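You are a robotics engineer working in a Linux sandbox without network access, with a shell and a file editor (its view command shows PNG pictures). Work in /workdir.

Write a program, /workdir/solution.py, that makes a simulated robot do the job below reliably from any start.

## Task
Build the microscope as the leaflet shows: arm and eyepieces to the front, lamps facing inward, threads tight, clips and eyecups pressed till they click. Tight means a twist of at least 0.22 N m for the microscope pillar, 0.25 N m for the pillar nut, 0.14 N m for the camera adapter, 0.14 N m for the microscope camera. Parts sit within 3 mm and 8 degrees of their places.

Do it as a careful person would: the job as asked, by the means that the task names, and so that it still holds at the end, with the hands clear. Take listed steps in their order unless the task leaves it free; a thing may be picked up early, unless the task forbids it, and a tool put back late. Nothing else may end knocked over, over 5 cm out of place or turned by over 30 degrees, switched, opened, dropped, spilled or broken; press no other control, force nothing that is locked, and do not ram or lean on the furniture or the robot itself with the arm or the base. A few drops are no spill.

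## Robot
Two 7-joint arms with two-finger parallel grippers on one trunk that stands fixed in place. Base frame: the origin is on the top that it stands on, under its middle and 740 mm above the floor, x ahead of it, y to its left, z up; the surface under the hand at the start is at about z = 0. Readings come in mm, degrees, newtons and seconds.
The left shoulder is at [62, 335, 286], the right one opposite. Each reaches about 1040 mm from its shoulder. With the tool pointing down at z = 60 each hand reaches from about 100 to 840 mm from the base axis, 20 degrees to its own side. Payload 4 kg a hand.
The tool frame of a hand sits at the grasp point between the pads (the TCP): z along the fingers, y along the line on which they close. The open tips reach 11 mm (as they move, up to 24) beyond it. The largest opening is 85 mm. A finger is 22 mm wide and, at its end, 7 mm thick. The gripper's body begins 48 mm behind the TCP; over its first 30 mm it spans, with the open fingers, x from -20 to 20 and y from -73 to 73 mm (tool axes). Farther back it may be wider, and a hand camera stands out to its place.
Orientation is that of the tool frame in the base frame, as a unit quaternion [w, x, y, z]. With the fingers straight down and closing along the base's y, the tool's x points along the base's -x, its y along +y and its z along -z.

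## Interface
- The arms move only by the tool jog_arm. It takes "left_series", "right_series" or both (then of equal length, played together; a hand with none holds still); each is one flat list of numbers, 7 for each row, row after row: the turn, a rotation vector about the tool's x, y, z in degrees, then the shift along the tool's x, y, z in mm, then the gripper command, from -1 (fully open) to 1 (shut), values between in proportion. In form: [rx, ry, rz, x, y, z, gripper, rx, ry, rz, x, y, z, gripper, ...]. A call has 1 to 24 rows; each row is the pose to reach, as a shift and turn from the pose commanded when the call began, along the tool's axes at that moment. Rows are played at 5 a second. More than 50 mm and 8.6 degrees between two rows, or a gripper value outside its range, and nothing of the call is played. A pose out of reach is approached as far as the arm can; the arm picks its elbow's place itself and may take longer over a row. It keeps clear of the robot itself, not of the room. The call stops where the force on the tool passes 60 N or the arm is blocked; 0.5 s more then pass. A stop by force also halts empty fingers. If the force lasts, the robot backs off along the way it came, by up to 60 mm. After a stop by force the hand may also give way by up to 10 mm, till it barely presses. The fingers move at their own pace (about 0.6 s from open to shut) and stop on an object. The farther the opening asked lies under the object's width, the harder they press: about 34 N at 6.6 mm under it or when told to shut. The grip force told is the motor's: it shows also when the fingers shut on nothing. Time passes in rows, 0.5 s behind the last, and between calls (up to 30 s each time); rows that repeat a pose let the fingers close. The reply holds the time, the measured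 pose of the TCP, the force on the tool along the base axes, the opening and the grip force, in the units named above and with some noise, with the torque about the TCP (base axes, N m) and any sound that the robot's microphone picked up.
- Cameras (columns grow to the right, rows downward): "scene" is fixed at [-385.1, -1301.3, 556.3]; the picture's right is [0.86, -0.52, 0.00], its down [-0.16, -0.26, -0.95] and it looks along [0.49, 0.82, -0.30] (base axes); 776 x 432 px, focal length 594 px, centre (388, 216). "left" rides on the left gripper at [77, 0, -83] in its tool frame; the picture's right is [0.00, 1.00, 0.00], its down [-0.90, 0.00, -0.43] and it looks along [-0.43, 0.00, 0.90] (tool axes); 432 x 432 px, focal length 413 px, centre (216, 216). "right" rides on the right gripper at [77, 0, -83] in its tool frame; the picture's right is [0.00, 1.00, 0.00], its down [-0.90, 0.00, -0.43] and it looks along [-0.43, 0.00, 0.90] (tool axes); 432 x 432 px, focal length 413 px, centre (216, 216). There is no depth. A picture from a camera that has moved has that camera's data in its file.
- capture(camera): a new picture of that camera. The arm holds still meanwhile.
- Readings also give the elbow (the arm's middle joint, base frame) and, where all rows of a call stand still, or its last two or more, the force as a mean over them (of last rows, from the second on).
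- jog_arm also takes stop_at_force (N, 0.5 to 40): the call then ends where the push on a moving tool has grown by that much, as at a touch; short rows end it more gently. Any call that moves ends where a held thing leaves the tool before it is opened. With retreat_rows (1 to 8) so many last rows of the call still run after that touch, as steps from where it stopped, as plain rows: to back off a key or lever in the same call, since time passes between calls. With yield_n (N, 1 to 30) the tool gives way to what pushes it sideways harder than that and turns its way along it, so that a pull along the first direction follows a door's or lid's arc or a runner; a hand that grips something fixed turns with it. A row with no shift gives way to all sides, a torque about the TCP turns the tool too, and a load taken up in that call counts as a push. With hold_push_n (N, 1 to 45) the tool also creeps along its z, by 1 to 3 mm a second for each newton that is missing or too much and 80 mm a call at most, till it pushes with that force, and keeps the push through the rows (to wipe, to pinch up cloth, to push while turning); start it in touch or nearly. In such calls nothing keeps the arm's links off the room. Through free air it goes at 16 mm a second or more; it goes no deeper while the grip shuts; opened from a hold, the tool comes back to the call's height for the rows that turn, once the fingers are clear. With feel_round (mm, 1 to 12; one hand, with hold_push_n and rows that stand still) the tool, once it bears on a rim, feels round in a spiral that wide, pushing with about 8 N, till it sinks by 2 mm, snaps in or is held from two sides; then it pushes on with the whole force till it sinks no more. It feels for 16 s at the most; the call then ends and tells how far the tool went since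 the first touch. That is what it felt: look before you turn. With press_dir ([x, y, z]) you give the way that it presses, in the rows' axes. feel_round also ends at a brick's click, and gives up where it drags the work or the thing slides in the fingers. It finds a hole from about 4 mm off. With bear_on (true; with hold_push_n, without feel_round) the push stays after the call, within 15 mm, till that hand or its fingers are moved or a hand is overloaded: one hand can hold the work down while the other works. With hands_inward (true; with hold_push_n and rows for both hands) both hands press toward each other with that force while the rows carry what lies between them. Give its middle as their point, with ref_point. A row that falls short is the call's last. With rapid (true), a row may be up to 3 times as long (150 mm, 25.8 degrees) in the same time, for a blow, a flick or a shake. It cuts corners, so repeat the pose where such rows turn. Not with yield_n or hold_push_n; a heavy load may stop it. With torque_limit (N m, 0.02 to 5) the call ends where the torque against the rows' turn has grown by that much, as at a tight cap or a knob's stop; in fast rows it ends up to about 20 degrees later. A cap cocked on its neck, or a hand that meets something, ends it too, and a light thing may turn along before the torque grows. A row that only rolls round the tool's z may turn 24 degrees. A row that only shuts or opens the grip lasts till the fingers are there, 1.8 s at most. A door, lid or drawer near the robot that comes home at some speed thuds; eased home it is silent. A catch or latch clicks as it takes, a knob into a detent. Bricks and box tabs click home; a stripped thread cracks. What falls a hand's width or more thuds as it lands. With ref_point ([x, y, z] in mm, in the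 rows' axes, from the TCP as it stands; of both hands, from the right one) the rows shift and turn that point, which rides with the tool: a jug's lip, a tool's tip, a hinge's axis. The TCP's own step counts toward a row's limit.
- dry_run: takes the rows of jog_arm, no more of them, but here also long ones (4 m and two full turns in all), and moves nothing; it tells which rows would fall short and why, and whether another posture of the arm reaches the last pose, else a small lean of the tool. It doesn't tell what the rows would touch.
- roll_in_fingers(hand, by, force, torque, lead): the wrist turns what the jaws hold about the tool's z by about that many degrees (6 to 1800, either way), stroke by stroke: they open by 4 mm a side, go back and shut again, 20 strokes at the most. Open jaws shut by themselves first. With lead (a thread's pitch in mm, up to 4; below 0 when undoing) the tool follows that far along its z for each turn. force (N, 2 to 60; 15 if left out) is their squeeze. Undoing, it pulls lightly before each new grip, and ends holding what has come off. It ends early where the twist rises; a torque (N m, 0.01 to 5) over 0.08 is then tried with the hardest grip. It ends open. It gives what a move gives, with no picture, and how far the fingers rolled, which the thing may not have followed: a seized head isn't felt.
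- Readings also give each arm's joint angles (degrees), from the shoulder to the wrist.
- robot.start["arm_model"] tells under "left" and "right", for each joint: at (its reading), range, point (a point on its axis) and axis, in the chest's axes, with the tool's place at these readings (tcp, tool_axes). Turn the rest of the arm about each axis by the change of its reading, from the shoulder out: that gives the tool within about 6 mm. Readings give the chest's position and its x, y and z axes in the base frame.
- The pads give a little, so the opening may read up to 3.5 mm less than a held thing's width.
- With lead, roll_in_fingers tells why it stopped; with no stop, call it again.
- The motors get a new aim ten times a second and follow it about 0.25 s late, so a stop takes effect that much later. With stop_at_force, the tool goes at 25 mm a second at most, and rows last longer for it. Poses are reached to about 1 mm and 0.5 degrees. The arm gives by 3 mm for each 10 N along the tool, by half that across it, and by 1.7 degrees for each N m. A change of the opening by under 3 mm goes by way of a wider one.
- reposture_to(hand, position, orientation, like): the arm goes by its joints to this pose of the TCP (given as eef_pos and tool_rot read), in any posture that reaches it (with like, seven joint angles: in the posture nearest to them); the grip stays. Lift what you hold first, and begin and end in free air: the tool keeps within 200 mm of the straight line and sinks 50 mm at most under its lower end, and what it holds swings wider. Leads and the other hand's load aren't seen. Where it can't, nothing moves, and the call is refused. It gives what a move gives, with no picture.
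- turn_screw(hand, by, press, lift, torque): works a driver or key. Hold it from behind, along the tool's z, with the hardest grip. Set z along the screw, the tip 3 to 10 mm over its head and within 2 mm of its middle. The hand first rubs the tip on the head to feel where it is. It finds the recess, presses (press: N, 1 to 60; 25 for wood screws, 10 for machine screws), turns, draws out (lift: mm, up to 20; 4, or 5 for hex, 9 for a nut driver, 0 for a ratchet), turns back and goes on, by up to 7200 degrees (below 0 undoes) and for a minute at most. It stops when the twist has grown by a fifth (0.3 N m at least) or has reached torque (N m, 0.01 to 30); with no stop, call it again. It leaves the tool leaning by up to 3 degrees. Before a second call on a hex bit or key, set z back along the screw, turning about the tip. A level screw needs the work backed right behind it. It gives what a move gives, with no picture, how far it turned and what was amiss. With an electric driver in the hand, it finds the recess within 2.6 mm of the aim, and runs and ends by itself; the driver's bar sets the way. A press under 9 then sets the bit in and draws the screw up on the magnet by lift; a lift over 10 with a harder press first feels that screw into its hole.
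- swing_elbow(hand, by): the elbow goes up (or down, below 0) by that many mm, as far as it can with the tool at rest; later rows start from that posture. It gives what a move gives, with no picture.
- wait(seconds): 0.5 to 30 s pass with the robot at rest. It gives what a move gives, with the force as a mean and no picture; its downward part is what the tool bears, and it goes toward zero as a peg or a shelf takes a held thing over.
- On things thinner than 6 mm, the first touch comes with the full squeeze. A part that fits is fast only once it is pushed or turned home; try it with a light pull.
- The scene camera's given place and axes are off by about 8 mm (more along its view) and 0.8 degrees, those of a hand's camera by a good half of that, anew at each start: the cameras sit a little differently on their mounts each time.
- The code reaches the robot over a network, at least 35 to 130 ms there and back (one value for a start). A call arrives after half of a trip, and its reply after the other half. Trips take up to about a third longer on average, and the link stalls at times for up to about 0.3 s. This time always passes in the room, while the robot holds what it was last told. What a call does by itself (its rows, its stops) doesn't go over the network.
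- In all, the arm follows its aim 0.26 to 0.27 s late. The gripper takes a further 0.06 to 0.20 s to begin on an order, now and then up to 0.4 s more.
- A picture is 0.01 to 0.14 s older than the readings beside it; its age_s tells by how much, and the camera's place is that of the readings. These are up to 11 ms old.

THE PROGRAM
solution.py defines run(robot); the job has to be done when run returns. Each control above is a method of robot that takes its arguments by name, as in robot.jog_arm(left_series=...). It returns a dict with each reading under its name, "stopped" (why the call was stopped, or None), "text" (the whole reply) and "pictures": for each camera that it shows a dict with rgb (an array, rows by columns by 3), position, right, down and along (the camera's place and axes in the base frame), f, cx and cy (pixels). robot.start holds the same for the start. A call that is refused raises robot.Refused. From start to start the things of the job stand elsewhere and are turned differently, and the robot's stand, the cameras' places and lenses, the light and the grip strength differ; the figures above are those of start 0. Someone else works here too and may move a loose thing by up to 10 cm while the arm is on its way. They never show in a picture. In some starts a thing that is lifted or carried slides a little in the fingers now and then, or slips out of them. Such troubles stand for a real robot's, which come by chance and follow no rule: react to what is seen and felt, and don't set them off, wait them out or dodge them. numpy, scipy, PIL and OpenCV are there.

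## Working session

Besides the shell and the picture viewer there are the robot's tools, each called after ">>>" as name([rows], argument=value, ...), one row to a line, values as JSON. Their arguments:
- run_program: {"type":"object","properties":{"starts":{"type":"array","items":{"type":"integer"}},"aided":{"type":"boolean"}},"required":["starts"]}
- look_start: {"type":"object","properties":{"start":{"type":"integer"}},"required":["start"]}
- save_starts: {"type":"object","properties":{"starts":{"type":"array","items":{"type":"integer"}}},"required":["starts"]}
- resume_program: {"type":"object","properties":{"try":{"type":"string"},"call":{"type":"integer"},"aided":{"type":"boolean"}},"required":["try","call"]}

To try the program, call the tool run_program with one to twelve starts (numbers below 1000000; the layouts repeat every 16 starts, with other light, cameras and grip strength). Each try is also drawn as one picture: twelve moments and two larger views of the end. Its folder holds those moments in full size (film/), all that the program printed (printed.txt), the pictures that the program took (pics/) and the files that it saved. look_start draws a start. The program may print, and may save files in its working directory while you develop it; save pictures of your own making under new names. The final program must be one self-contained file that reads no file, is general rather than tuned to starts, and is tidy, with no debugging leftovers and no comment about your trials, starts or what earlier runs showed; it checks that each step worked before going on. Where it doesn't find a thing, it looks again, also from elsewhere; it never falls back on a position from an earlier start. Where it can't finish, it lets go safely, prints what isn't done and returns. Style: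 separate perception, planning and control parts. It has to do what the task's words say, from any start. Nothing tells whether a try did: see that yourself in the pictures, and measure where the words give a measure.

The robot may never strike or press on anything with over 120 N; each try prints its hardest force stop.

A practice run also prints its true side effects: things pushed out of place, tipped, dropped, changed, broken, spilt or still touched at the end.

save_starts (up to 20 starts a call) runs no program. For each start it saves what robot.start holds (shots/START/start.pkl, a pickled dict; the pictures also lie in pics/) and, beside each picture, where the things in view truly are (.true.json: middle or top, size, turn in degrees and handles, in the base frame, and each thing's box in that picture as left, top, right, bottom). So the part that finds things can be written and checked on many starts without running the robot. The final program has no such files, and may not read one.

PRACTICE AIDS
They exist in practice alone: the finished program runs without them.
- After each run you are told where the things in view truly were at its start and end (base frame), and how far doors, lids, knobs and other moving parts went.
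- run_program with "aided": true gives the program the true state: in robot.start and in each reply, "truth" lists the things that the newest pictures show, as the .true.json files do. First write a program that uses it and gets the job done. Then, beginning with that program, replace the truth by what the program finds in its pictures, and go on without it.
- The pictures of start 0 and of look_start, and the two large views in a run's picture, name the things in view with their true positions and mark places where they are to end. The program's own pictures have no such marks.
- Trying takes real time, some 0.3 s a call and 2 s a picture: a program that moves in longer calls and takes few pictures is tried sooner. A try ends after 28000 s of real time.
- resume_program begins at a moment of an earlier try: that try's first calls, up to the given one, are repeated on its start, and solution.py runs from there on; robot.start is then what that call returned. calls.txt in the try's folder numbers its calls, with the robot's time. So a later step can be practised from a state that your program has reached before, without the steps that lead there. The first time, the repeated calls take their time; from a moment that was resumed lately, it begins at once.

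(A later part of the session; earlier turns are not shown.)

```bash
cd /workdir && cat src/30_vision* src/34_calibration*
```

```text
# ======================================================================
# Perception
# ======================================================================

@dataclass(eq=False)
class Body:
    """A mesh at a pose."""
    mesh: Mesh
    pose: np.ndarray

    @property
    def middle(self):
        return apply(self.pose, self.mesh.middle)

    @property
    def cloud(self):
        return apply(self.pose, self.mesh.cloud)


class View:
    """A picture, the pose of its camera (x right, y down, z along) and the robot's own parts in sight."""

    def __init__(self, picture, camera, mount_error=np.eye(4), own_parts=()):
        axes = np.c_[picture['right'], picture['down'], picture['along']]
        self.told = make_pose(Rotation.from_matrix(axes).as_matrix(), picture['position'])
        self.pose = self.told @ mount_error
        self.camera, self.rgb = camera, picture['rgb']
        self.focal = picture['f']
        self.centre = np.array([picture['cx'], picture['cy']]) - 0.5
        self.size = np.array(self.rgb.shape[1::-1])
        self.own_parts = list(own_parts)
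        self.rendered = (None,)

    @property
    def eye(self):
        return self.pose[:3, 3]

    def project(self, points):
        """The pixels of some points, and their depths."""
        local = (points - self.eye) @ self.pose[:3, :3]
        depth = local[..., 2]
        return self.centre + self.focal * local[..., :2] / np.maximum(depth, 1)[..., None], depth

    def rays(self, pixels):
        flat = (np.asarray(pixels) - self.centre) / self.focal
        return flat @ self.pose[:3, :2].T + self.pose[:3, 2]

    def on_plane(self, pixels, z=0.0):
        rays = self.rays(pixels)
        return self.eye + rays * (z - self.eye[2]) / np.minimum(rays[..., 2:], -0.05)

    def inside(self, pixels, margin=2):
        return ((pixels > margin) & (pixels < self.size - 1 - margin)).all(-1)

    def hidden(self, points, bodies, slack=1.0):
        """Which points lie behind one of the bodies."""
        pixels, depths = self.project(points)
        result = np.zeros(len(points), bool)
        if not len(points):
            return result
        for body in bodies:
            eye = apply(inverse(body.pose), self.eye)
            mesh = body.mesh
            facing = ((eye - mesh.centres) * mesh.normals).sum(1) > 0
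            corners, corner_depths = self.project(apply(body.pose, mesh.quads[facing]))
            low, high = corners.min(1), corners.max(1)
            near = np.flatnonzero((corner_depths.min(1) > 5) & (low < pixels.max(0)).all(1)
                                  & (high > pixels.min(0)).all(1))
            u, v = pixels[:, :1], pixels[:, 1:]
            point, face = np.nonzero((u > low[near, 0]) & (u < high[near, 0]) & (v > low[near, 1]) & (v < high[near, 1]))
            face = near[face]
            side = np.roll(corners[face], -1, 1) - corners[face]
            offset = pixels[point, None] - corners[face]
            within = (side[..., 0] * offset[..., 1] - side[..., 1] * offset[..., 0] <= 1e-9).all(1)
            local = apply(inverse(body.pose), points[point])
            normals = mesh.normals[facing][face]
            behind = ((mesh.centres[facing][face] - local) * normals).sum(1)
            slant = (unit(eye - local) * normals).sum(1)
            result[point[within & (behind > slack * slant + 0.02)]] = True
        return result

    @cached_property
    def smooth(self):
        return blur(self.rgb, 0.6)

    def background(self, bodies):
        """For each pixel, how much it looks like the desk or like the body that should show there,
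        and the height of that surface."""
        key = b''.join(body.pose.tobytes() for body in bodies)
        if self.rendered[0] != key:
            image = np.zeros((*self.rgb.shape[:2], 2), np.float32)
            image[..., 0] = WOOD
            faces = [face for body in [*bodies, *self.own_parts] for face in self.faces_of(body)]
            for _, corners, material, height in sorted(faces, key=lambda face: -face[0]):
                cv2.fillConvexPoly(image, corners, (material, height))
            expected = np.take_along_axis(self.likeness, image[..., :1].astype(int), 2)[..., 0]
            self.rendered = key, np.maximum(expected, self.likeness[..., WOOD]), cv2.dilate(image[..., 1], np.ones((5, 5)))
        return self.rendered[1:]

    def faces_of(self, body):
        """The depth, the corners, the material and the height of each face that is turned to the camera."""
        mesh = body.mesh
        facing = ((apply(inverse(body.pose), self.eye) - mesh.centres) * mesh.normals).sum(1) > 0
        quads = apply(body.pose, mesh.quads[facing])
        corners, depths = self.project(quads)
        shown = (depths.min(1) > 5) & (corners.max(1) > 0).all(1) & (corners.min(1) < self.size).all(1)
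        heights = quads[shown, :, 2].max(1) + (1000 if body in self.own_parts else 0)
        return zip(depths[shown].mean(1), np.rint(corners[shown]).astype(np.int32),
                   mesh.materials[facing][shown].tolist(), heights.tolist())

    @cached_property
    def hues(self):
        """The brightness, warmth and greenness of each pixel, measured against the desk's wood."""
        red, green, blue = np.log(self.smooth + 8).transpose(2, 0, 1)
        level, warmth, greenness = (red + green + blue) / 3, red - blue, green - (red + blue) / 2
        wooden = (warmth > 0.33) & (warmth < 0.9) & (np.abs(greenness - 0.04) < 0.08)
        weight = wooden + np.float32(1e-4)
        usual = [np.median(plane[wooden]) if wooden.sum() > 500 else default
                 for plane, default in ((warmth, 0.6), (greenness, 0.04))]
        return level - blur(level * weight, 50) / blur(weight, 50), warmth - usual[0], greenness - usual[1]

    @cached_property
    def likeness(self):
        """How much each pixel looks like each material, from 0 to 1."""
        level, warmth, greenness = self.hues
        glow = warmth + 0.15 * np.minimum(level, 0)
        neutral = band(glow, -9, -0.27, 0.1) * band(warmth, -1.1, 9, 0.12) * band(greenness, -0.16, 0.08, 0.05)
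        planes = {DARK: neutral * band(level, -9, 0.05, 0.2), WHITE: neutral * band(level, -0.15, 9, 0.2),
                  CHROME: neutral * band(level, -0.7, 9, 0.3), GREY: neutral * band(level, -9, 0.35, 0.2),
                  BLUE: band(warmth, -9, -1.3, 0.2), RED: band(greenness, -9, -0.35, 0.1) * band(warmth, 0.3, 9, 0.2),
                  BRASS: band(warmth, -0.15, 9, 0.15) * band(greenness, 0.08, 9, 0.04),
                  WOOD: band(glow, -0.22, 0.6, 0.1) * band(greenness, -0.11, 0.08, 0.04)}
        return np.dstack([planes[material] for material in sorted(planes)]).astype(np.float32)


def blur(image, sigma):
    return cv2.GaussianBlur(image.astype(np.float32), (0, 0), sigma)


def band(values, low, high, softness):
    """1 well between the bounds, 0 well outside."""
    return np.clip(0.5 + np.minimum(values - low, high - values) / (2 * softness), 0, 1)


def sample(image, pixels):
    pixels = pixels.astype(np.float32)
    return cv2.remap(image, pixels[..., 0], pixels[..., 1], cv2.INTER_LINEAR, borderMode=cv2.BORDER_REPLICATE)


class Outline:
    """The edges that a body shows in a view, and the edges of the picture across each of them."""

    STEP = 0.5

    def __init__(self, body, view, others=(), reach=6.0, most=500):
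        mesh = body.mesh
        points, directions, lengths, faces, crease = mesh.edge_samples
        eye = apply(inverse(body.pose), view.eye)
        facing = (((eye - mesh.centres) * mesh.normals).sum(1) > 0)[faces]
        rim = facing[:, 0] != facing[:, 1]
        index = np.flatnonzero(rim | (crease & facing.all(1)))
        pixels, depths = view.project(apply(body.pose, points[index]))
        self.total = lengths[index].sum()
        index = index[view.inside(pixels, 4) & (depths > 20)]
        index = index[np.unique(np.linspace(0, len(index) - 1, min(len(index), 2 * most)).astype(int))]
        index = index[~view.hidden(apply(body.pose, points[index]), [body])]
        self.unblocked = ~view.hidden(apply(body.pose, points[index]), list(others) + view.own_parts, 0.3)
        self.index = index = index[self.unblocked]
        self.view = view
        self.points = apply(body.pose, points[index])
        self.pixels, self.depths = view.project(self.points)
        tangent = view.project(apply(body.pose, points[index] + 0.1 * directions[index]))[0] - self.pixels
        size = np.linalg.norm(tangent, axis=1) * 10 * lengths[index]
        tangent = unit(tangent)
        inner = np.where(facing[index, 0], faces[index, 0], faces[index, 1])
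        outer = faces[index].sum(1) - inner
        inward = mesh.centres[inner] - points[index]
        inward = inward - directions[index] * (inward * directions[index]).sum(1, keepdims=True)
        inward = view.project(apply(body.pose, points[index] + 0.1 * unit(inward)))[0] - self.pixels
        normals = tangent[:, ::-1] * [1, -1]
        self.normals = normals * np.where((normals * inward).sum(1) > 0, -1, 1)[:, None]
        self.rim = rim[index]
        self.inner, self.outer = mesh.materials[inner], np.where(self.rim, WOOD, mesh.materials[outer])
        plain = ~self.rim & (self.inner == self.outer)
        mirror = (self.inner == CHROME) & (mesh.normals[inner] @ body.pose[2, :3] < 0.3)
        self.weights = np.minimum(size, 5) * np.where(plain | mirror, 0.35, 1.0)
        self.offsets = np.arange(-np.ceil(reach), np.ceil(reach) + 0.01, self.STEP)
        if len(index):
            self.find_edges(tangent)

    def find_edges(self, tangent):
        """Notes the strength and the exact place of each edge on the lines across the outline."""
        span = np.r_[self.offsets[0] - 2 * self.STEP, self.offsets[0] - self.STEP, self.offsets,
                     self.offsets[-1] + self.STEP, self.offsets[-1] + 2 * self.STEP]
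        line = self.pixels[:, None] + span[:, None] * self.normals[:, None]
        colours = sum(sample(self.view.smooth, line + k * tangent[:, None]) for k in (-1.2, 0, 1.2)) / 3
        slope = (colours[:, 2:] - colours[:, :-2]) / (2 * self.STEP)
        steep = np.linalg.norm(slope, axis=2)
        left, middle, right = steep[:, :-2], steep[:, 1:-1], steep[:, 2:]
        peak = (middle >= left) & (middle > right)
        self.places = self.offsets + self.STEP * peak * (left - right) / np.minimum(2 * (left + right - 2 * middle), -1e-6)
        expected = unit(TINTS[self.outer] - TINTS[self.inner])
        expected[(self.inner == CHROME) | (self.outer == CHROME)] = 0
        agreement = (slope[:, 1:-1] * expected[:, None]).sum(2) / (middle + 1e-6)
        self.strengths = peak * middle ** 2 / (middle ** 2 + 100) * np.where(agreement < -0.2, 0.2, 1.0)
        self.strengths *= (0.6 + 0.4 * middle / (middle.max(1, keepdims=True) + 1e-6))

    def jacobian(self, pivot):
        """How far each point moves across its edge for a twist about the pivot."""
        axes = self.view.pose[:3, :3]
        flat = (self.pixels - self.view.centre) / self.view.focal
        pull = np.c_[self.normals, -(self.normals * flat).sum(1)] @ axes.T * (self.view.focal / self.depths)[:, None]
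        return np.c_[pull @ pivot[:3, :3], np.radians(np.cross(self.points - pivot[:3, 3], pull)) @ pivot[:3, :3]]

    def nearest(self, expected, width):
        """The edge that best fits each expected offset, and how well."""
        fitness = self.strengths * np.exp(-0.5 * ((self.places - expected[:, None]) / width) ** 2)
        best = fitness.argmax(1)
        rows = np.arange(len(best))
        return self.places[rows, best], fitness[rows, best]

    def landscape(self, width):
        """How well an edge fits at each offset."""
        result = self.strengths.copy()
        for k in range(1, min(int(2.5 * width / self.STEP) + 1, result.shape[1])):
            fade = np.exp(-0.5 * (k * self.STEP / width) ** 2)
            result[:, k:] = np.maximum(result[:, k:], self.strengths[:, :-k] * fade)
            result[:, :-k] = np.maximum(result[:, :-k], self.strengths[:, k:] * fade)
        return result


@dataclass
class Fit:
    pose: np.ndarray
    support: float      # the share of the outline that lies on edges of the pictures
    length: float       # the length of that outline in pixels


def fit_pose(body, views, spread, others=(), pivot=None, search=True):
    """Moves a body till its outline lies on the edges in the views.  The spread
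    tells how far it may be off along and about the axes of the pivot."""
    pivot = shift(*apply(body.pose, body.mesh.middle * [1, 1, 0])) if pivot is None else pivot
    spread = np.maximum(np.array(spread, float), 1e-3)
    twist = np.zeros(6)
    pose, support, length = body.pose, 0.0, 0.0
    for stage in range(0 if search else 1, 3):
        reach = 4.0
        if stage == 0:
            arm = np.linalg.norm(apply(pose, body.mesh.middle) - pivot[:3, 3]) + body.mesh.radius
            scale = max(view.focal / np.linalg.norm(view.eye - apply(pose, body.mesh.middle)) for view in views)
            reach = np.clip(2.2 * scale * np.hypot(spread[:3].max(), np.radians(spread[3:].max()) * arm), 4, 45)
        outlines = [Outline(Body(body.mesh, pose), view, others, reach) for view in views]
        outlines = [outline for outline in outlines if len(outline.index)]
        if sum(len(outline.index) for outline in outlines) < 12:
            return Fit(body.pose, 0.0, 0.0)
        jacobian = np.vstack([outline.jacobian(pivot) for outline in outlines])
        weights = np.concatenate([outline.weights for outline in outlines])
        step = search_twist(outlines, jacobian, weights, spread, reach) if stage == 0 else np.zeros(6)
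        cuts = np.cumsum([len(outline.index) for outline in outlines])[:-1]
        for width in ((2.0, 1.5, 1.2), (1.5, 1.2, 1.0, 1.0), (1.0, 1.0, 1.0))[stage]:
            found = [outline.nearest(expected, width) for outline, expected in zip(outlines, np.split(jacobian @ step, cuts))]
            places, fitness = np.concatenate(found, axis=1)
            weighted = jacobian * (weights * fitness / 12)[:, None]
            step = np.linalg.solve(weighted.T @ jacobian + np.diag(spread ** -2), weighted.T @ places - twist / spread ** 2)
        twist = twist + step
        pose = pivot @ from_twist(twist) @ inverse(pivot) @ body.pose
        length = weights.sum()
        support = (weights * fitness).sum() / length
    return Fit(pose, support, length)


def search_twist(outlines, jacobian, weights, spread, reach):
    """Tries many twists, first widely and then round the best ones."""
    random = np.random.default_rng(0)
    keep = np.unique(np.linspace(0, len(weights) - 1, 300).astype(int))
    best = np.zeros((1, 6))
    for share, width, count in ((1.1, max(reach / 10, 1.2), 2500), (0.25, max(reach / 20, 1.0), 60), (0.08, 1.0, 40)):
        landscape = np.vstack([outline.landscape(width) for outline in outlines])[keep]
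        landscape = np.pad(landscape, ((0, 0), (1, 1)))
        tried = np.vstack([best, (best[:, None] + random.normal(size=(len(best), count, 6)) * spread * share).reshape(-1, 6)])
        cells = np.rint(tried @ jacobian[keep].T / Outline.STEP).astype(int) + landscape.shape[1] // 2
        scores = landscape[np.arange(len(keep)), np.clip(cells, 0, landscape.shape[1] - 1)] @ weights[keep]
        scores = scores / weights[keep].sum() - 0.005 * ((tried / spread) ** 2).sum(1)
        best = tried[np.argsort(-scores)[:20]]
    return best[0]



class DeskPicture:
    """The grain of the bare desk in a view, and spots on it that are easy to find again."""

    HALF = 11

    def __init__(self, view):
        self.view = view
        scale = view.focal / np.linalg.norm(view.on_plane(view.centre) - view.eye)
        grey = np.log(view.rgb.sum(2, dtype=np.float32) + 10)
        self.grain = blur(grey, scale) - blur(grey, 4 * scale)
        wood = (blur(view.likeness[..., WOOD], 2 * scale) > 0.6).astype(np.uint8)
        wood[[0, -1]], wood[:, [0, -1]] = 0, 0
        self.bare = (cv2.distanceTransform(wood, cv2.DIST_L2, 3) > 1.4 * self.HALF * scale).astype(np.uint8)
        spots = cv2.goodFeaturesToTrack(self.grain, 90, 0.002, 14 * scale, mask=self.bare, blockSize=int(7 * scale) | 1)
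        self.spots = np.zeros((0, 2)) if spots is None else spots[:, 0].astype(float)

    def patches(self, places, half):
        """Squares of the desk, seen from straight above with a pixel for each mm."""
        steps = np.arange(-half, half + 1)
        square = np.stack([*np.meshgrid(steps, steps), np.zeros((len(steps),) * 2)], -1).reshape(-1, 3)
        return sample(self.grain, self.view.project(places[:, None] + square)[0]).reshape(-1, len(steps), len(steps))

    def matches(self, other, reach):
        """Pixels of this view and of another one that show the same spots."""
        places = self.view.on_plane(self.spots)
        pixels = other.view.project(places)[0]
        seen = other.view.inside(pixels)
        seen[seen] = other.bare[tuple(pixels[seen].astype(int).T[::-1])]
        chosen, pairs = np.flatnonzero(seen)[:25], []
        if len(chosen) < 3:
            return None
        for i, patch, area in zip(chosen, self.patches(places[chosen], self.HALF),
                                  other.patches(places[chosen], self.HALF + reach)):
            offset = correlation_peak(cv2.matchTemplate(area, patch, cv2.TM_CCOEFF_NORMED))
            if offset is not None:
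                pairs.append([self.spots[i], other.view.project(places[i] + [*offset, 0])[0]])
        return np.array(pairs) if len(pairs) >= 3 else None


def correlation_peak(scores):
    """How far the peak lies from the middle, or None if there is no clear one."""
    _, best, _, (u, v) = cv2.minMaxLoc(scores)
    if best < 0.72 or not (0 < u < len(scores) - 1 and 0 < v < len(scores) - 1):
        return None
    near = scores[v - 1:v + 2, u - 1:u + 2].astype(float)
    cross = (near[0, 0] + near[2, 2] - near[0, 2] - near[2, 0]) / 4
    bend = np.array([[near[1] @ [1, -2, 1], cross], [cross, near[:, 1] @ [1, -2, 1]]])
    if np.linalg.eigvalsh(bend)[1] > -0.015:
        return None
    slope = np.array([near[1, 2] - near[1, 0], near[2, 1] - near[0, 1]]) / 2
    return np.array([u, v]) - len(scores) // 2 - np.linalg.solve(bend, slope)


def calibrate(views, errors, reaches=(14, 4)):
    """Finds how the cameras sit on their mounts, so that overlapping views agree on the desk's grain.
    Each view may also be a little off on its own.  Corrects the views and returns the mounts' errors."""
    cameras = sorted(errors)
    first = 6 * len(cameras)
    state = np.concatenate([*(to_twist(errors[camera]) for camera in cameras), np.zeros(2 * len(views))])
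    prior = np.r_[np.tile([6, 6, 9, 0.6, 0.6, 0.6], len(cameras)), np.full(2 * len(views), 0.3)] ** -2.0
    columns = [np.r_[6 * cameras.index(view.camera) + np.arange(6), first + 2 * i + np.arange(2)]
               for i, view in enumerate(views)]

    def locate(i, pixels, values):
        views[i].pose = shift(*values[6:]) @ views[i].told @ from_twist(values[:6])
        return views[i].on_plane(pixels)[:, :2].ravel()

    def linearise(i, pixels):
        moved = [locate(i, pixels, state[columns[i]] + step) for step in np.eye(8) * 0.01]
        places = locate(i, pixels, state[columns[i]])
        jacobian = np.zeros((len(places), len(state)))
        jacobian[:, columns[i]] = (np.array(moved) - places).T / 0.01
        return np.c_[jacobian, places]

    desks = [DeskPicture(view) for view in views]
    for reach in reaches:
        pairs = [(i, j, desks[i].matches(desks[j], reach)) for i, j in itertools.combinations(range(len(views)), 2)]
        rows = [linearise(i, found[:, 0]) - linearise(j, found[:, 1]) for i, j, found in pairs if found is not None]
        if not rows:
            break
        jacobian, misses = np.vstack(rows)[:, :-1], np.vstack(rows)[:, -1]
        step = np.zeros(len(state))
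        for tolerance in np.geomspace(reach / 3, 0.25, 8):
            distances = np.linalg.norm((misses + jacobian @ step).reshape(-1, 2), axis=1).repeat(2)
            weighted = jacobian.T / (tolerance ** 2 + distances ** 2)
            step = -np.linalg.solve(weighted @ jacobian + np.diag(prior), weighted @ misses + prior * state)
        state += step
        for i, view in enumerate(views):
            locate(i, view.centre[None], state[columns[i]])
    return {camera: from_twist(state[6 * i:6 * i + 6]) for i, camera in enumerate(cameras)}
```

```bash
cd /workdir && cat src/36_finding*
```

```text
@dataclass(eq=False)
class Part(Body):
    kind: str
    quality: float = 0.0

    @property
    def lean(self):
        return angle_between(self.pose[:3, 2], UP)

    @property
    def plumb(self):
        """Whether it stands square on what bears it, so that its height and its lean are known."""
        return self.lean < 0.5


def usual_pose(kind):
    """How a part stands when it is laid out: in its rack or on the desk."""
    return {'disc': shift(z=12), 'clip': shift(z=6.3), 'lamp': shift(z=3.3) @ turn('y', 3)}.get(kind, np.eye(4))


@lru_cache(maxsize=None)
def resting_poses(kind):
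    """The ways in which a part may lie on a flat surface."""
    mesh, poses = MESHES[kind], []
    sideways = [(1, 0, 0)] if SYMMETRY[kind] < 360 else [(0, 1, 0), (0, -1, 0), (1, 0, 0), (-1, 0, 0)]
    for down in [(0, 0, -1), *sideways, (0, 0, 1)]:
        pose = mesh.toppled(np.array(down, float))
        if all(angle_between(pose[2, :3], known[2, :3]) > 20 for known in poses):
            poses.append(shift(-pose[0, 3], -pose[1, 3]) @ pose)
    return poses[:{'base': 1, 'sleeve': 2, 'collar': 2, 'lamp': 3}.get(kind)]


class Volume:
    """What some views show at each point of a grid over the desk: the mean likeness to each material,
    and in the last plane whether any of them sees through that point to the desk or to a known thing."""

    CELL, LAYER, LAYERS = 3.0, 5.0, 58

    def __init__(self, views, low, high, known):
        self.low = np.array(low, float)
        self.shape = tuple(np.ceil((high - self.low)[::-1] / self.CELL).astype(int))
        self.planes = np.zeros((self.LAYERS, WOOD + 1, *self.shape), np.uint8)
        self.seen = np.zeros((self.LAYERS, *self.shape), bool)
        images = []
        for view in views:
            clear, heights = view.background(known)
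            likeness = np.dstack([view.likeness[..., :WOOD], np.ones_like(clear), clear])
            images.append(((likeness * 255).astype(np.uint8), heights))
        for layer, planes in enumerate(self.planes):
            z = layer * self.LAYER
            total, clear = np.zeros((*self.shape, WOOD + 1), np.uint16), planes[-1]
            for view, (image, heights) in zip(views, images):
                window, values = self.slice_of(view, cv2.copyTo(image, (heights < z + 4).astype(np.uint8)), z)
                if values is not None:
                    total[window] += values[..., :-1]
                    clear[window] = np.maximum(clear[window], values[..., -1])
            self.seen[layer] = total[..., -1] > 200
            planes[:WOOD] = (total[..., :-1] * (255 / np.maximum(total[..., -1:], 330, dtype=np.float32))).transpose(2, 0, 1)

    def slice_of(self, view, image, z):
        """The window of the grid that a view covers at a height, and what its image holds there."""
        corners = view.on_plane([[0, 0], [0, 1], [1, 0], [1, 1]] * view.size, z)[:, :2]
        cells = np.clip((corners - self.low) / self.CELL, 0, self.shape[::-1]).astype(int)
        (left, top), (right, bottom) = cells.min(0), cells.max(0)
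        if left == right or top == bottom or view.eye[2] < z + 40:
            return None, None
        origin = np.r_[self.low + self.CELL * np.array([left, top]), z]
        lens = np.array([[view.focal, 0, view.centre[0]], [0, view.focal, view.centre[1]], [0, 0, 1]])
        warp = lens @ view.pose[:3, :3].T @ np.c_[self.CELL * np.eye(3)[:, :2], origin - view.eye]
        values = cv2.warpPerspective(image, warp, (int(right - left), int(bottom - top)),
                                     flags=cv2.INTER_LINEAR | cv2.WARP_INVERSE_MAP)
        return np.s_[top:bottom, left:right], values

    def places(self, mask):
        return self.low + self.CELL * np.argwhere(mask)[:, ::-1]

    def footprints(self, bodies, margin=0):
        """The cells under some bodies."""
        mask = np.zeros(self.shape, np.uint8)
        for body in bodies:
            cells = np.rint((body.cloud[:, :2] - self.low) / self.CELL).astype(np.int32)
            cv2.fillConvexPoly(mask, cv2.convexHull(cells), 1)
        return cv2.distanceTransform(1 - mask, cv2.DIST_L2, 3) <= margin / self.CELL

    def mean_over(self, points, channel=-1):
        """For each place of the grid, the mean of a plane at points that lie so far from it."""
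        cells = np.rint(points / [self.CELL, self.CELL, self.LAYER]).astype(int)
        rows, columns = self.shape
        total = np.zeros(self.shape, np.uint16)
        for u, v, layer in cells:
            if abs(u) < columns and abs(v) < rows and layer < self.LAYERS:
                total[max(-v, 0):rows - max(v, 0), max(-u, 0):columns - max(u, 0)] += \
                    self.planes[layer, channel, max(v, 0):rows - max(-v, 0), max(u, 0):columns - max(-u, 0)]
        return total * np.float32(1 / 255 / len(points))

    def candidates(self, kind, rest, allowed, count=15):
        """The likeliest poses on the allowed cells, with their scores, of a part that lies as in the given pose."""
        patches, shell, core = probes(MESHES[kind], rest)
        strictness = np.clip(120 / (np.ptp(shell[:, 2]) + 5), 1, 6)     # a tall part hides what is round it
        period = SYMMETRY[kind] if rest[2, 2] ** 2 > 0.999 else 360
        yaws = np.linspace(0, period, int(np.radians(period) * np.abs(shell[:, :2]).max() / 7) + 1, endpoint=False)
        best, best_yaw = np.zeros((2, 2, *self.shape), np.float32)
        for yaw in yaws:
            turned, half = turn('z', yaw), int(yaw // 180)
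            score = self.mean_over(apply(turned, shell)) ** strictness * (1 - 0.8 * self.mean_over(apply(turned, core)))
            for material, points in patches:
                score *= self.mean_over(apply(turned, points), material) ** (1 / len(patches))
            best_yaw[half, score > best[half]] = yaw
            best[half] = np.maximum(best[half], score * allowed)
        found = []
        while len(found) < count and best.max() > 0.03:
            half, v, u = peak = np.unravel_index(best.argmax(), best.shape)
            found.append((best[peak], shift(*self.low + self.CELL * np.array([u, v])) @ turn('z', best_yaw[peak]) @ rest))
            cv2.circle(best[half], (int(u), int(v)), 5, 0, -1)
        return found

    def clutter(self, known):
        """Points on the things that aren't known, as high as they may be, and all places that they cover."""
        solid = np.logical_and.accumulate((self.planes[:, -1] < 128) | ~self.seen)
        covered = solid[0] & self.seen[0] & ~self.footprints(known, 12)
        bulky = cv2.morphologyEx(covered.astype(np.uint8), cv2.MORPH_OPEN, np.ones((4, 4), np.uint8))
        heights = cv2.dilate((solid.sum(0) * bulky).astype(np.uint8), np.ones((2, 2), np.uint8)) * self.LAYER
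        lowest = cv2.erode(heights, np.ones((7, 7), np.uint8))
        sparse = np.zeros(self.shape, bool)
        sparse[::3, ::3] = True
        layers = [np.insert(self.places(sparse & (heights >= z) & (lowest < z + 10)), 2, z, axis=1)
                  for z in np.arange(10, self.LAYERS * self.LAYER + 1, 10)]
        return np.vstack(layers), self.places(covered | ~self.seen[0])


def probes(mesh, pose):
    """Patches of points on the top of a solid with their materials, points in the air round it, and points in it."""
    points, faces = mesh.scatter(2000)
    points, normals = apply(pose, points), mesh.normals[faces] @ pose[:3, :3].T
    materials, plan = mesh.materials[faces], cKDTree(points[:, :2])
    cover = np.array([points[close, 2].max() for close in plan.query_ball_point(points[:, :2], 2)])
    order = np.argsort(-points[:, 2])
    highest = order[np.unique(np.floor(points[order, :2] / 2), axis=0, return_index=True)[1]]
    top = np.isin(np.arange(len(points)), highest) & (normals[:, 2] > -0.1) & (cover < points[:, 2] + 4)
    upper = points[:, 2] > points[top, 2].max() - 25
    patches = [(material, points[top & (materials == material) & (upper == high)])
               for material in set(materials) for high in (True, False)]
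    patches = [(material, thinned(patch, 30)) for material, patch in patches if len(patch) > 0.08 * top.sum()]
    free = np.all([plan.query((points + distance * normals)[:, :2])[0] > 3.5 for distance in (5.5, 25)], axis=0)
    shell = points + 5.5 * normals
    return patches, thinned(shell[free & (shell[:, 2] > points[:, 2].min())], 70), thinned(points[top] - 2 * UP, 30)


def thinned(items, count):
    return items[np.random.default_rng(0).permutation(len(items))[:count]]


def pixel_index(pixels):
    return tuple(np.rint(pixels).astype(int).T[::-1])


def near(bodies, body, distance=200):
    """The other bodies within a distance of one."""
    return [other for other in bodies if other is not body
            and np.linalg.norm(other.middle[:2] - body.middle[:2]) < distance + other.mesh.radius]


def colour_match(body, views, known):
    """The share of a body's surface that has the right colour in the views."""
    points, faces = body.mesh.scatter(400)
    points, normals = apply(body.pose, points), body.mesh.normals[faces] @ body.pose[:3, :3].T
    right, total = 0.0, 1e-6
    for view in views:
        pixels, _ = view.project(points)
        weights = (unit(view.eye - points) * normals).sum(1) * view.inside(pixels)
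        shown = np.flatnonzero(weights > 0.2)
        shown = shown[~view.hidden(points[shown], [body, *near(known, body), *view.own_parts])]
        materials = body.mesh.materials[faces[shown]]
        likeness = view.likeness[pixel_index(pixels[shown])]
        match = likeness[np.arange(len(shown)), materials]
        mirrored = np.where(materials == CHROME, likeness[:, WOOD] * (normals[shown, 2] < 0.6), 0)
        right += weights[shown] @ np.maximum(match, mirrored)
        total += weights[shown].sum()
    return right / total


def contour_match(body, views, known):
    """The share of a body's contour that lies on edges of the views, and the share with the background beside it."""
    sums = np.full(3, 1e-6)
    for view in views:
        outline = Outline(body, view, near(known, body), 3)
        if len(outline.index):
            beside = outline.pixels + 3.5 * outline.normals
            behind = view.eye + view.rays(beside) * (outline.depths + 2 * body.mesh.radius)[:, None]
            weights = outline.weights * outline.rim * ~view.hidden(behind, [body, *view.own_parts])
            fitness = outline.nearest(np.zeros(len(weights)), 1.2)[1]
            sums += weights.sum(), weights @ fitness, weights @ view.background(known)[0][pixel_index(beside)]
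    return sums[1:] / max(sums[0], 40)


def views_of(body, views, known=(), count=4):
    """The views that show a body best."""
    top = np.r_[body.middle[:2], body.cloud[:, 2].max()]

    def shows(view):
        pixel, depth = view.project(body.middle)
        return depth > 60 and view.inside(pixel, 8) and not view.hidden(top[None], view.own_parts + near(known, body))[0]

    def distance(view):
        pixel, depth = view.project(body.middle)
        return depth * (1 + (np.abs(pixel - view.centre).max() / view.centre[0]) ** 4)

    return sorted(filter(shows, views), key=distance)[:count]


def examine(kind, pose, views, known, freedom=1.0):
    """Fits a part near a pose and judges how well it explains the views.
    The freedom tells how far its height and its lean may still be off."""
    part = Part(MESHES[kind], pose, kind)
    views, others = views_of(part, views, known), near(known, part)
    turning = 250 / part.mesh.radius if SYMMETRY[kind] or 5 < part.lean < 175 else 0
    freedom *= not part.plumb
    if kind == 'lamp' and part.lean < 10:
        others.append(Body(SOCKET, level_pose(pose)))
    for _ in range(2 if views else 0):
        fit = fit_pose(part, views, [2.5, 2.5, 1.5 * freedom, 2.5 * freedom, 2.5 * freedom, turning], others)
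        moved, part.pose = gap(part.pose, fit.pose), fit.pose
        edged, free = contour_match(part, views, known)
        part.quality = np.sqrt(fit.support * edged * free * colour_match(part, views, known))
        if part.quality < 0.2 or (moved[0] < 3 and moved[1] < turning + 1):
            break
    return part


def overlap(part, other):
    """Whether two parts claim much of the same room."""
    small, large = sorted((part.cloud, other.cloud), key=len)
    return (cKDTree(large).query(small, distance_upper_bound=3)[0] < 3).mean() > 0.4


def find_racks(parts, views):
    """The racks, found from the parts that stand in them."""
    lamps, discs, clips = ([part.pose for part in parts if part.kind == kind and part.lean < 8 and part.pose[2, 3] > least]
                           for kind, least in (('lamp', 1.5), ('disc', 8), ('clip', 5)))
    guesses = [[Body(LAMP_RACK, level_pose(lamp) @ shift(y=-y)) for lamp in lamps for y in SOCKETS],
               [Body(DISC_RACK, shift(*disc[:2, 3]) @ turn('z', heading(clip[:2, 3] - disc[:2, 3]) - heading(post)))
                for disc in discs for clip in clips for post in POSTS
                if abs(np.linalg.norm(clip[:2, 3] - disc[:2, 3]) - np.hypot(*post)) < 5]]
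    racks = []
    for bodies in filter(None, guesses):
        fits = [fit_pose(body, views_of(body, views), [1, 1, 0, 0, 0, 1.5], near(parts, body), body.pose) for body in bodies]
        racks.append(Body(bodies[0].mesh, max(fits, key=lambda fit: fit.support).pose))
    return racks


class Desk:
    """What is known of the desk: the parts, loose or built, the things that stay, and the clutter."""

    LOW, HIGH = np.array([-60, -1050]), np.array([760, 500])
    SURE, LIKELY, POSSIBLE = 0.58, 0.48, 0.36       # how well a part must explain the views

    def __init__(self, shoulders):
        self.fixtures = [Body(MAST, np.eye(4)), *(Body(PEDESTAL, shift(*shoulder[:2])) for shoulder in shoulders)]
        self.racks, self.parts, self.built = [], [], {}
        self.held = None
        self.lost, self.mistakes = [], []
        self.clutter, self.covered = np.zeros((0, 3)), np.zeros((0, 2))

    def things(self, without=None):
        return [body for body in self.fixtures + self.racks + self.parts if body not in (without, self.held)]

    def loose(self):
        return [part for part in self.parts if part not in self.built.values() and part is not self.held]

    def missing(self):
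        wanted = Counter(['base', *(step.kind for step in STEPS)])
        return wanted - Counter(part.kind for part in self.parts)

    def take_stock(self, views):
        """Finds the parts, their racks and the clutter in views of the whole desk."""
        for least, tries in ((self.SURE, 8), (self.LIKELY, 30)):
            self.search(views, self.LOW, self.HIGH, least, tries)
        self.racks = find_racks(self.parts, views)
        for part in self.loose():
            places = self.rack_places(part.kind)
            if places and min(gap(part.pose, place)[0] for place in places) > 6:
                self.parts.remove(part)
        self.search(views, self.LOW, self.HIGH, self.POSSIBLE, 50, fallen=True)
        clutter, self.covered = Volume(views, self.LOW, self.HIGH, self.things()).clutter(self.things())
        self.clutter = clutter[clutter[:, 0] > 110]

    def search_near(self, views, place, reach):
        """Looks for the missing parts round a place."""
        low, high = np.maximum(place[:2] - reach, self.LOW), np.minimum(place[:2] + reach, self.HIGH)
        self.search(views, low, high, self.SURE + 0.05, 6)
        self.search(views, low, high, self.LIKELY if len(views) < 3 else self.POSSIBLE, 30, fallen=True)

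    def search(self, views, low, high, least, tries, fallen=False):
        """Adds the missing parts that show between two corners of the desk."""
        missing, known = self.missing(), self.things()
        if not missing:
            return
        volume, pool = Volume(views, low, high, known), []
        for kind, count in missing.items():
            good = []
            for pose in self.rack_places(kind) + self.guesses(volume, kind, fallen)[:tries]:
                pool.append(examine(kind, pose, views, known))
                if pool[-1].quality > 0.62 and not any(overlap(pool[-1], part) for part in good):
                    good.append(pool[-1])
                if len(good) == count and not fallen:
                    break
        for part in sorted(pool, key=lambda part: -part.quality * part.mesh.radius ** 0.1 * (1 if part.lean < 135 else 0.8)):
            rivals = near(self.loose() + [wrong for wrong in self.mistakes if wrong.kind == part.kind], part, 100)
            if (part.quality > least + 0.12 * (part.kind == 'clip') and self.missing()[part.kind]
                    and not any(overlap(part, other) for other in rivals)):
                self.parts.append(part)
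                if part.kind == 'base':
                    self.built['base'] = part

    def racks_of(self, kind):
        return [rack for rack in self.racks if rack.mesh is {'lamp': LAMP_RACK, 'clip': DISC_RACK}.get(kind)]

    def rack_places(self, kind):
        """The poses that a part may have in its rack."""
        places = [shift(y=y) for y in SOCKETS] if kind == 'lamp' else \
            [shift(*post) @ turn('z', yaw) for post in POSTS for yaw in range(0, 360, 20)]
        return [rack.pose @ place @ usual_pose(kind) for rack in self.racks_of(kind) for place in places]

    def guesses(self, volume, kind, fallen):
        """Poses at which a part may be, the likeliest first."""
        base, racks = [self.built['base']] if 'base' in self.built else [], self.racks_of(kind)
        on_base = volume.footprints(base)
        free = ~volume.footprints([part for part in self.things() if isinstance(part, Part) and part not in base
                                   and part.cloud[:, 2].min() < 60 and part.kind != 'disc'] + self.fixtures[1:])
        options = [] if racks else [(usual_pose(kind), free & ~on_base, 1)]
        if fallen:
            regions = (0, ~on_base, 1), (20, on_base, 1), (0, volume.footprints(racks, 45) & ~on_base, 3)
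            options += [(shift(z=z) @ pose, free & cells, weight) for pose in resting_poses(kind)
                        for z, cells, weight in regions if cells.any()]
        found = []
        for rest, allowed, weight in options:
            for score, pose in volume.candidates(kind, rest, allowed, 15 if fallen else 30):
                centre = apply(pose, MESHES[kind].mass_centre)
                raised = fallen and any(over(rack, centre) for rack in self.racks) and not np.allclose(rest, usual_pose(kind))
                found.append((score * weight, shift(z=3 if raised else 0) @ pose))
        return [pose for _, pose in sorted(found, key=lambda entry: -entry[0])]

    def review(self, views, wanted=None):
        """Checks the loose parts that the views show well, and forgets those that aren't there any more."""
        for part in self.loose():
            known = self.things(without=part)
            showing = [view for view in views_of(part, views, known)
                       if part is wanted or shown_share(part, view, known) > 0.8]
            if showing:
                seen = examine(part.kind, part.pose, showing, known, freedom=0.4)
                if seen.quality < (0.33 if part is wanted else 0.2):
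                    self.forget(part)
                elif part is wanted or gap(seen.pose, part.pose)[0] > 3 and seen.quality > self.LIKELY:
                    part.pose, part.quality = seen.pose, seen.quality

    def forget(self, part):
        self.parts.remove(part)
        self.lost.append(part.middle)

    def move_built(self, name, pose):
        """Notes a new pose of a built part, and of all that is built on it."""
        change = pose @ inverse(self.built[name].pose)
        moved = {name}
        for step in STEPS:
            if step.onto in moved and step.name in self.built:
                moved.add(step.name)
        for other in moved:
            self.built[other].pose = change @ self.built[other].pose

    def free_places(self, radius):
        """Places with nothing but the bare desk within a radius."""
        taken = cKDTree(np.vstack([self.covered, *(body.cloud[:, :2] for body in self.things())]))
        grid = np.mgrid[90:600:30, -800:400:30].reshape(2, -1).T.astype(float)
        return grid[taken.query(grid)[0] > radius]

    def places_between(self, part, goal):
        """Free places for a part on its way to a goal, well apart, first those near both."""
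        wish = [330, np.clip((part.middle[1] + goal[1, 3]) / 2, -250, 100)]
        places = []
        for margin in (55, 30):
            for place in sorted(self.free_places(np.abs(part.mesh.cloud[:, :2]).max() + margin), key=lambda place: np.linalg.norm(place - wish)):
                if len(places) < (6 if margin > 30 else 12) and all(np.linalg.norm(place - other) > 70 for other in places):
                    places.append(place)
        return places

    def back_wall(self):
        """Points that bound the room behind the parts, which the cameras don't look at."""
        x = max([625, *(part.middle[0] for part in self.parts if part is not self.held)]) + 75
        return np.mgrid[x:x + 1, -1100:800:30, 0:720:30].reshape(3, -1).T


def over(body, point):
    local = apply(inverse(body.pose), point)
    return (local[:2] > body.mesh.low[:2]).all() and (local[:2] < body.mesh.high[:2]).all()


def shown_share(body, view, known):
    """The share of a body that is in a view and not behind other things."""
    points = thinned(body.cloud, 60)
    return (view.inside(view.project(points)[0], 6) & ~view.hidden(points, view.own_parts + near(known, body))).mean()
```

```bash
cd /workdir && cat src/50_planning*
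```

```text
# ======================================================================
# Planning
# ======================================================================

HANGING = turn('x', 180)


class Linkage:
    """What an arm reaches with its elbow up.  A posture is six numbers: the bearing,
    distance and height of the wrist from the shoulder, the tool's lean (two) and its roll."""

    NEAREST, FARTHEST = 252, 729

    def __init__(self, start, side):
        model = start['arm_model'][side]
        points, axes = np.array(model['point']), np.array(model['axis'])
        self.shoulder = np.r_[points[0, :2], points[1, 2]] + start['chest position']
        self.upper = abs((points[3] - points[1]) @ axes[2])
        self.fore = abs((points[5] - points[3]) @ axes[4])
        self.tool = abs((model['tcp'] - points[5]) @ axes[6])
        self.signs = np.sign(axes[0, 2]) * np.array([1, 0, -1, 0, -1, 0, -1]) + [0, 1, 0, 1, 0, 1, 0]

    def wrist(self, pose):
        return pose[:3, 3] - self.tool * pose[:3, 2]

    def posture(self, pose):
        x, y, z = self.wrist(pose) - self.shoulder
        bearing = heading((x, y))
        local = turn('z', -bearing) @ pose
        lean = unit(np.array([local[1, 2], -local[0, 2]])) * angle_between(local[:3, 2], -UP)
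        roll = -heading((from_twist(np.r_[0, 0, 0, -lean, 0]) @ local)[:3, 0])
        return np.r_[bearing, np.hypot(x, y), z, lean, roll]

    def pose(self, posture):
        bearing, distance, height, *lean, roll = posture
        return (shift(*self.shoulder) @ turn('z', bearing) @ shift(distance, 0, height)
                @ from_twist([0, 0, 0, *lean, 0]) @ HANGING @ turn('z', roll) @ shift(z=self.tool))

    def within_reach(self, posture):
        """The posture with the wrist drawn in or pushed out as far as it must be."""
        limits = np.sqrt(np.maximum(np.square([self.NEAREST, self.FARTHEST]) - posture[2] ** 2, 0))
        return np.r_[posture[0], np.clip(posture[1], *limits), posture[2:]]

    def joints(self, pose):
        """The joint angles (times the signs, as the arm reads them), or None where the wrist is out of reach."""
        x, y, z = self.wrist(pose) - self.shoulder
        span = np.sqrt(x * x + y * y + z * z)
        if not self.NEAREST - 3 < span < self.FARTHEST + 3:
            return None
        elbow = np.arccos((span ** 2 - self.upper ** 2 - self.fore ** 2) / (2 * self.upper * self.fore))
        lift = np.arccos(z / span) - np.arctan2(self.fore * np.sin(elbow), self.upper + self.fore * np.cos(elbow))
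        bearing, lift, elbow = heading((x, y)), np.degrees(lift), np.degrees(elbow)
        rest = turn('y', -lift - elbow) @ turn('z', -bearing) @ pose
        twist, bend = heading(rest[:2, 2]), np.degrees(np.arccos(np.clip(rest[2, 2], -1, 1)))
        roll = heading((rest[2, 0], -rest[2, 1]))
        if abs(twist) > 110:
            twist, bend, roll = wrap(twist + 180), -bend, wrap(roll + 180)
        return np.array([bearing, lift, 0, elbow, twist, bend, roll])

    def elbow(self, joints):
        return self.shoulder + apply(turn('z', joints[0]) @ turn('y', joints[1]), [0, 0, self.upper])

    def strain(self, pose):
        """How awkward a pose is; infinite where the arm doesn't reach it."""
        joints = self.joints(pose)
        if joints is None:
            return np.inf
        bearing, _, _, elbow, twist, bend, roll = joints
        if abs(bearing) > 150 or abs(bend) > 112 or abs(roll) > 160 or abs(wrap(twist + roll)) > 165:
            return np.inf
        return (ramp(elbow, 40, 15) + ramp(elbow, 132, 143) + ramp(abs(roll), 45, 120) + ramp(bend, 25, 0) / 2
                + ramp(abs(bend), 95, 112) + ramp(abs(twist), 30, 100) + ramp(abs(bearing), 90, 140))


def ramp(value, start, end):
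    """A cost that is 0 up to the start, and has grown to 1 at the end."""
    return max((value - start) / (end - start), 0) ** 2


class Room:
    """The things that a hand must keep clear of, as a cloud of points above the desk."""

    FAR = 30.0

    def __init__(self, clouds):
        self.points = np.vstack(clouds).astype(np.float32)
        self.high = self.points[self.points[:, 2] > 170]

    def around(self, pose, radius=330):
        """The part of the room that matters for work at a pose."""
        return Room([self.points[(np.linalg.norm(self.points[:, :2] - pose[:2, 3], axis=1) < radius) | (self.points[:, 2] > 170)]])

    def clearance(self, pose, boxes, desk=True):
        """The least distance from some boxes, which ride on a pose, to the things and to the desk."""
        middles, halves = boxes.mean(2), np.ptp(boxes, axis=2) / 2
        local = (self.points - pose[:3, 3].astype(np.float32)) @ pose[:3, :3].astype(np.float32)
        low, high = boxes[..., 0].min(0) - self.FAR, boxes[..., 1].max(0) + self.FAR
        for axis in (1, 0, 2):
            local = local[(local[:, axis] > low[axis]) & (local[:, axis] < high[axis])]
        result = self.FAR
        if len(local):
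            outside = np.abs(local[:, None] - middles) - halves
            result = min(result, np.sqrt(np.square(np.maximum(outside, 0)).sum(2).min()) + min(outside.max(2).min(), 0))
        if desk:
            result = min(result, (pose[2, 3] + middles @ pose[2, :3] - halves @ np.abs(pose[2, :3])).min())
        return result

    def arm_clearance(self, linkage, pose):
        """The least distance from the links between the gripper and the elbow."""
        joints = linkage.joints(pose)
        if joints is None:
            return -np.inf
        chain = [apply(pose, [0, 0, -220]), linkage.wrist(pose), linkage.elbow(joints)]
        result = min(chain[0][2], chain[1][2])
        for a, b in zip(chain, chain[1:]):
            share = np.clip((self.high - a) @ (b - a) / ((b - a) @ (b - a)), 0, 1)
            result = np.linalg.norm(self.high - a - share[:, None] * (b - a), axis=1).min(initial=result)
        return result - 55


def arm_cloud(linkage, pose):
    """Points round the links of an arm that holds its tool at a pose."""
    chain = [linkage.shoulder, linkage.elbow(linkage.joints(pose)), linkage.wrist(pose), pose[:3, 3]]
    spine = np.vstack([np.linspace(a, b, 12) for a, b in zip(chain, chain[1:])])
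    return (spine[:, None] + 75 * unit(np.array(list(itertools.product((-1, 0, 1), repeat=3)), float))).reshape(-1, 3)


def swept_back(boxes, distance):
    """The room that some boxes take as they come in along their z."""
    boxes = boxes.copy()
    boxes[:, 2, 0] -= distance
    return boxes


def load_box(mesh, pose):
    """The bounds of a held part in the tool frame."""
    points = apply(pose, mesh.cloud)
    return np.c_[points.min(0), points.max(0)][None]


def camera_pose(target, distance, azimuth, slant):
    """A camera that looks down at a target from one side."""
    return shift(*target) @ turn('z', azimuth) @ turn('y', slant) @ shift(z=distance) @ HANGING @ turn('z', 90)


STAND_OFF = 80.0      # a hand looks at a part from this far back, and comes in from there
TILTS = (0, 15, -15, 25, -25, 35, -35, 45, -45, 55, -55, 70, -70, 90, -90)


@dataclass
class Grasp:
    """The fingers on a part, tilted from its axis.  The pads reach no more than a depth past that axis."""
    grip: Grip
    azimuth: float
    tilt: float
    depth: float = 22.0

    def __post_init__(self):
        sin, cos = np.sin(np.radians(abs(self.tilt))), np.cos(np.radians(self.tilt))
        corner = 22 * cos - min(max(22 * cos - 11 * max(1 - abs(self.tilt) / 40, 0), 8), self.depth)
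        slope = sin / max(cos, 1e-6)
        lowest = self.grip.floor - max(corner - self.grip.shoulder, 0) * slope
        start = lowest + max(corner, 0) * slope
        self.length = min(self.grip.top - start, 38 / max(cos, 1e-6), 22 / max(sin, 1e-6))
        self.contact = np.array([self.grip.centre, 0, start + self.length / 2])
        tip = shift(np.sign(self.tilt) * (corner - 11 * cos), 0, lowest + 11 * sin) @ turn('y', self.tilt) @ HANGING
        self.pose = shift(self.grip.centre) @ turn('z', self.azimuth) @ tip @ shift(z=-fingertip_reach(self.grip.width))

    @property
    def opening(self):
        return min(self.grip.width + 10, 85)


@dataclass
class Station:
    """A part's pose where it is taken or left, and the way by which it leaves or comes."""
    pose: np.ndarray
    way: np.ndarray


@dataclass
class Transfer:
    """How a hand brings a part to a goal."""
    side: str
    grasp: Grasp
    goal: np.ndarray
    cost: float


class Planner:
    """Chooses grasps, and places to look from."""

    def __init__(self, linkages, mounts):
        self.linkages, self.mounts = linkages, mounts
        self.strength = 17.0

    def station_cost(self, side, room, kind, station, grasp):
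        """The cost of working at a station with a grasp: coming in open, and moving the part along its way."""
        linkage, tool = self.linkages[side], station.pose @ grasp.pose
        poses = [tool, tool @ shift(z=-STAND_OFF), shift(*station.way) @ tool]
        cost = max(linkage.strain(pose) for pose in poses)
        if cost == np.inf:
            return cost
        opened, shut = hand_boxes(grasp.opening), hand_boxes(grasp.grip.width)
        tips = room.clearance(tool, np.vstack([opened[:2], shut[:2]]))
        rest = room.clearance(tool, swept_back(opened[2:], STAND_OFF)) if tips > 0.5 else 0
        for share in np.linspace(0, 1, int(np.linalg.norm(station.way) // 30) + 2)[1:]:
            rest = min(rest, room.clearance(shift(*station.way * share) @ tool, shut[2:])) if rest > 2.5 else 0
        links = min(room.arm_clearance(linkage, pose) for pose in poses) if rest > 2.5 else 0
        if links < 10:
            return np.inf
        lever = station.pose[:3, :3] @ (MESHES[kind].mass_centre - grasp.contact)
        twist = abs(np.cross(lever, WEIGHTS[kind] * UP) @ tool[:3, 1]) / (0.27 * self.strength * max(grasp.length, 8))
        return cost + 2 * ramp(rest, 16, 2.5) + ramp(tips, 6, 0) / 2 + ramp(links, 60, 10) + 2 * ramp(twist, 0.2, 0.9)

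    def station_costs(self, side, room, kind, station, grasps):
        costs = [(self.station_cost(side, room, kind, station, grasp), grasp) for grasp in grasps]
        return [(cost, grasp) for cost, grasp in costs if cost < np.inf]

    def transfers(self, kind, source, target, rooms, tilts=TILTS):
        """Ways to bring a part from one station to another, the best first."""
        rooms = {side: (room.around(source.pose), room.around(target.pose)) for side, room in rooms.items()}
        symmetry, found = SYMMETRY[kind], []
        for rank, grip in enumerate(GRIPS[kind]):
            depth = 22.0
            if abs(source.pose[2, 2]) < 0.7:
                height = apply(source.pose, [grip.centre, 0, grip.floor])[2]
                depth = height - apply(source.pose, MESHES[kind].cloud)[:, 2].min() - 0.8
            for tilt in tilts:
                grasps = clear_grasps(kind, grip, tilt, min(round(depth, 1), 22.0))
                fixed = rank / 2 + abs(tilt) / 30 + 2 * ramp(grasps[0].length, min(grip.top - grip.floor, 10), 2.5) if grasps else np.inf
                if fixed > 1 + min((transfer.cost for transfer in found), default=50):
                    continue
                for side, (source_room, target_room) in rooms.items():
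                    picks = self.station_costs(side, source_room, kind, source, grasps)
                    places = self.station_costs(side, target_room, kind, target, grasps) if picks else []
                    pairs = [Transfer(side, first, target.pose @ turn('z', second.azimuth - first.azimuth), fixed + a + b)
                             for (a, first), (b, second) in itertools.product(picks, places)
                             if symmetry == 0 or (second.azimuth - first.azimuth) % symmetry == 0]
                    found += sorted(pairs, key=lambda transfer: transfer.cost)[:20:5]
        return sorted(found, key=lambda transfer: transfer.cost)

    def relays(self, kind, source, target, rooms, places, tilts=TILTS):
        """Ways to stand a part on one of the free places, from where it can be brought to the target."""
        found = []
        for place in places:
            for yaw in range(0, SYMMETRY[kind], 60) or (0,):
                middle = Station(shift(*place) @ turn('z', yaw) @ resting_poses(kind)[0], 40 * UP)
                onward = self.transfers(kind, middle, target, rooms, tilts)
                for transfer in self.transfers(kind, source, middle, rooms)[:2] if onward else ():
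                    transfer.cost += onward[0].cost
                    found.append(transfer)
            if len(found) >= 6:
                break
        return sorted(found, key=lambda transfer: transfer.cost)

    def holds(self, kind, pose, grip, tilts, rooms):
        """Ways to take hold of a part that stays where it is, the best first."""
        found = []
        for (side, room), tilt in itertools.product(rooms.items(), tilts):
            costs = self.station_costs(side, room.around(pose), kind, Station(pose, UP), clear_grasps(kind, grip, tilt))
            found += [Transfer(side, grasp, pose, cost + abs(tilt) / 30) for cost, grasp in costs]
        return sorted(found, key=lambda transfer: transfer.cost)

    def viewpoint(self, side, room, target, distance, slant, roll):
        """The cost and the tool's pose of a look at a target, as near to a roll of the wrist as may be."""
        linkage = self.linkages[side]
        azimuth = heading(target[:2] - linkage.shoulder[:2]) + roll
        options = []
        for extra, share in itertools.product((0, -20, 20, -45, 45, -70, 70), (1, 0.9)):
            tool = camera_pose(target, distance * share, azimuth + extra, slant) @ inverse(self.mounts[side])
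            cost = linkage.strain(tool) + abs(extra) / 100 + 2 * (1 - share)
            if cost < np.inf and min(room.clearance(tool, hand_boxes(85)), room.arm_clearance(linkage, tool)) > 20:
                options.append((cost, tool))
        return min(options, key=lambda option: option[0], default=(np.inf, None))


class Router:
    """Finds a way for a hand, as poses, that passes over the things between a start and a goal."""

    def __init__(self, linkage, room, boxes, start, goal):
        self.linkage, self.room, self.boxes, self.start, self.goal = linkage, room, boxes, start, goal
        self.ends = [(pose[:3, 3], room.clearance(pose, boxes) - 2) for pose in (start, goal)]
        self.margin = None

    def find(self):
        first, last = self.linkage.posture(self.start), self.linkage.posture(self.goal)
        for self.margin in (25, 12, 5):
            way = self.along(first, last)
            for height in np.arange(max(self.start[2, 3], self.goal[2, 3]), 620, 45):
                way = way or self.over(first, last, height)
            if way:
                return [self.start, *way[1:-1], self.goal]
        return None

    def over(self, first, last, height):
        """Up to a height, across at it, if need be with the arm drawn in or stretched, and down."""
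        a, up = self.climb(first, height - self.start[2, 3])
        b, down = self.climb(last, height - self.goal[2, 3]) if up else (None, None)
        if down:
            for distance in (None, min(a[1], b[1]), max(a[1], b[1])):
                bends = [np.r_[end[0], distance, end[2:]] for end in (a, b) if distance]
                across = self.along(a, *bends, b)
                if across:
                    return up + across + down[::-1]
        return None

    def climb(self, posture, rise):
        """The posture reached and the way up to it: straight, or after a step aside where things are close."""
        steps = [(0, 0), (0, 60), (9, 0), (-9, 0), (0, -60), (9, 60), (-9, 60)]
        for step in steps[:1 if self.margin > 20 else None]:
            aside = posture + np.r_[step, min(rise, 30), 0, 0, 0]
            top = posture + np.r_[step, rise, 0, 0, 0]
            way = self.along(posture, aside, top)
            if way:
                return top, way
        return None, None

    def along(self, *postures):
        """The poses on straight lines through some postures, or None if one isn't clear."""
        poses = []
        for a, b in zip(postures, postures[1:]):
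            size = np.abs(b - a) * [0.017 * max(a[1], b[1]), 1, 1, 6, 6, 2]
            poses += [self.linkage.pose(self.linkage.within_reach(posture))
                      for posture in np.linspace(a, b, int(np.linalg.norm(size) // 20) + 2)]
        return poses if all(map(self.clear, poses[::4] + poses)) else None

    def clear(self, pose):
        wanted = min(self.margin, *(room + 0.1 * np.linalg.norm(pose[:3, 3] - end) for end, room in self.ends))
        return self.room.clearance(pose, self.boxes) > wanted and self.room.arm_clearance(self.linkage, pose) > min(wanted, 10)


@lru_cache(maxsize=None)
def clear_grasps(kind, grip, tilt, depth=22.0):
    """The grasps with a tilt that hold a part, and in which the hand comes in clear of the rest of it."""
    own, grasps = Room([MESHES[kind].cloud]), [Grasp(grip, azimuth, tilt, depth) for azimuth in grip.azimuths]

    def clear(grasp):
        return (own.clearance(grasp.pose, hand_boxes(grip.width)[4:], desk=False) > -1.5
                and own.clearance(grasp.pose, swept_back(hand_boxes(grasp.opening), STAND_OFF), desk=False) > 0.4)

    if grasps[0].length < 2.5:
        return []
    if SYMMETRY[kind]:
        return list(filter(clear, grasps))
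    return grasps if clear(grasps[0]) else []
```

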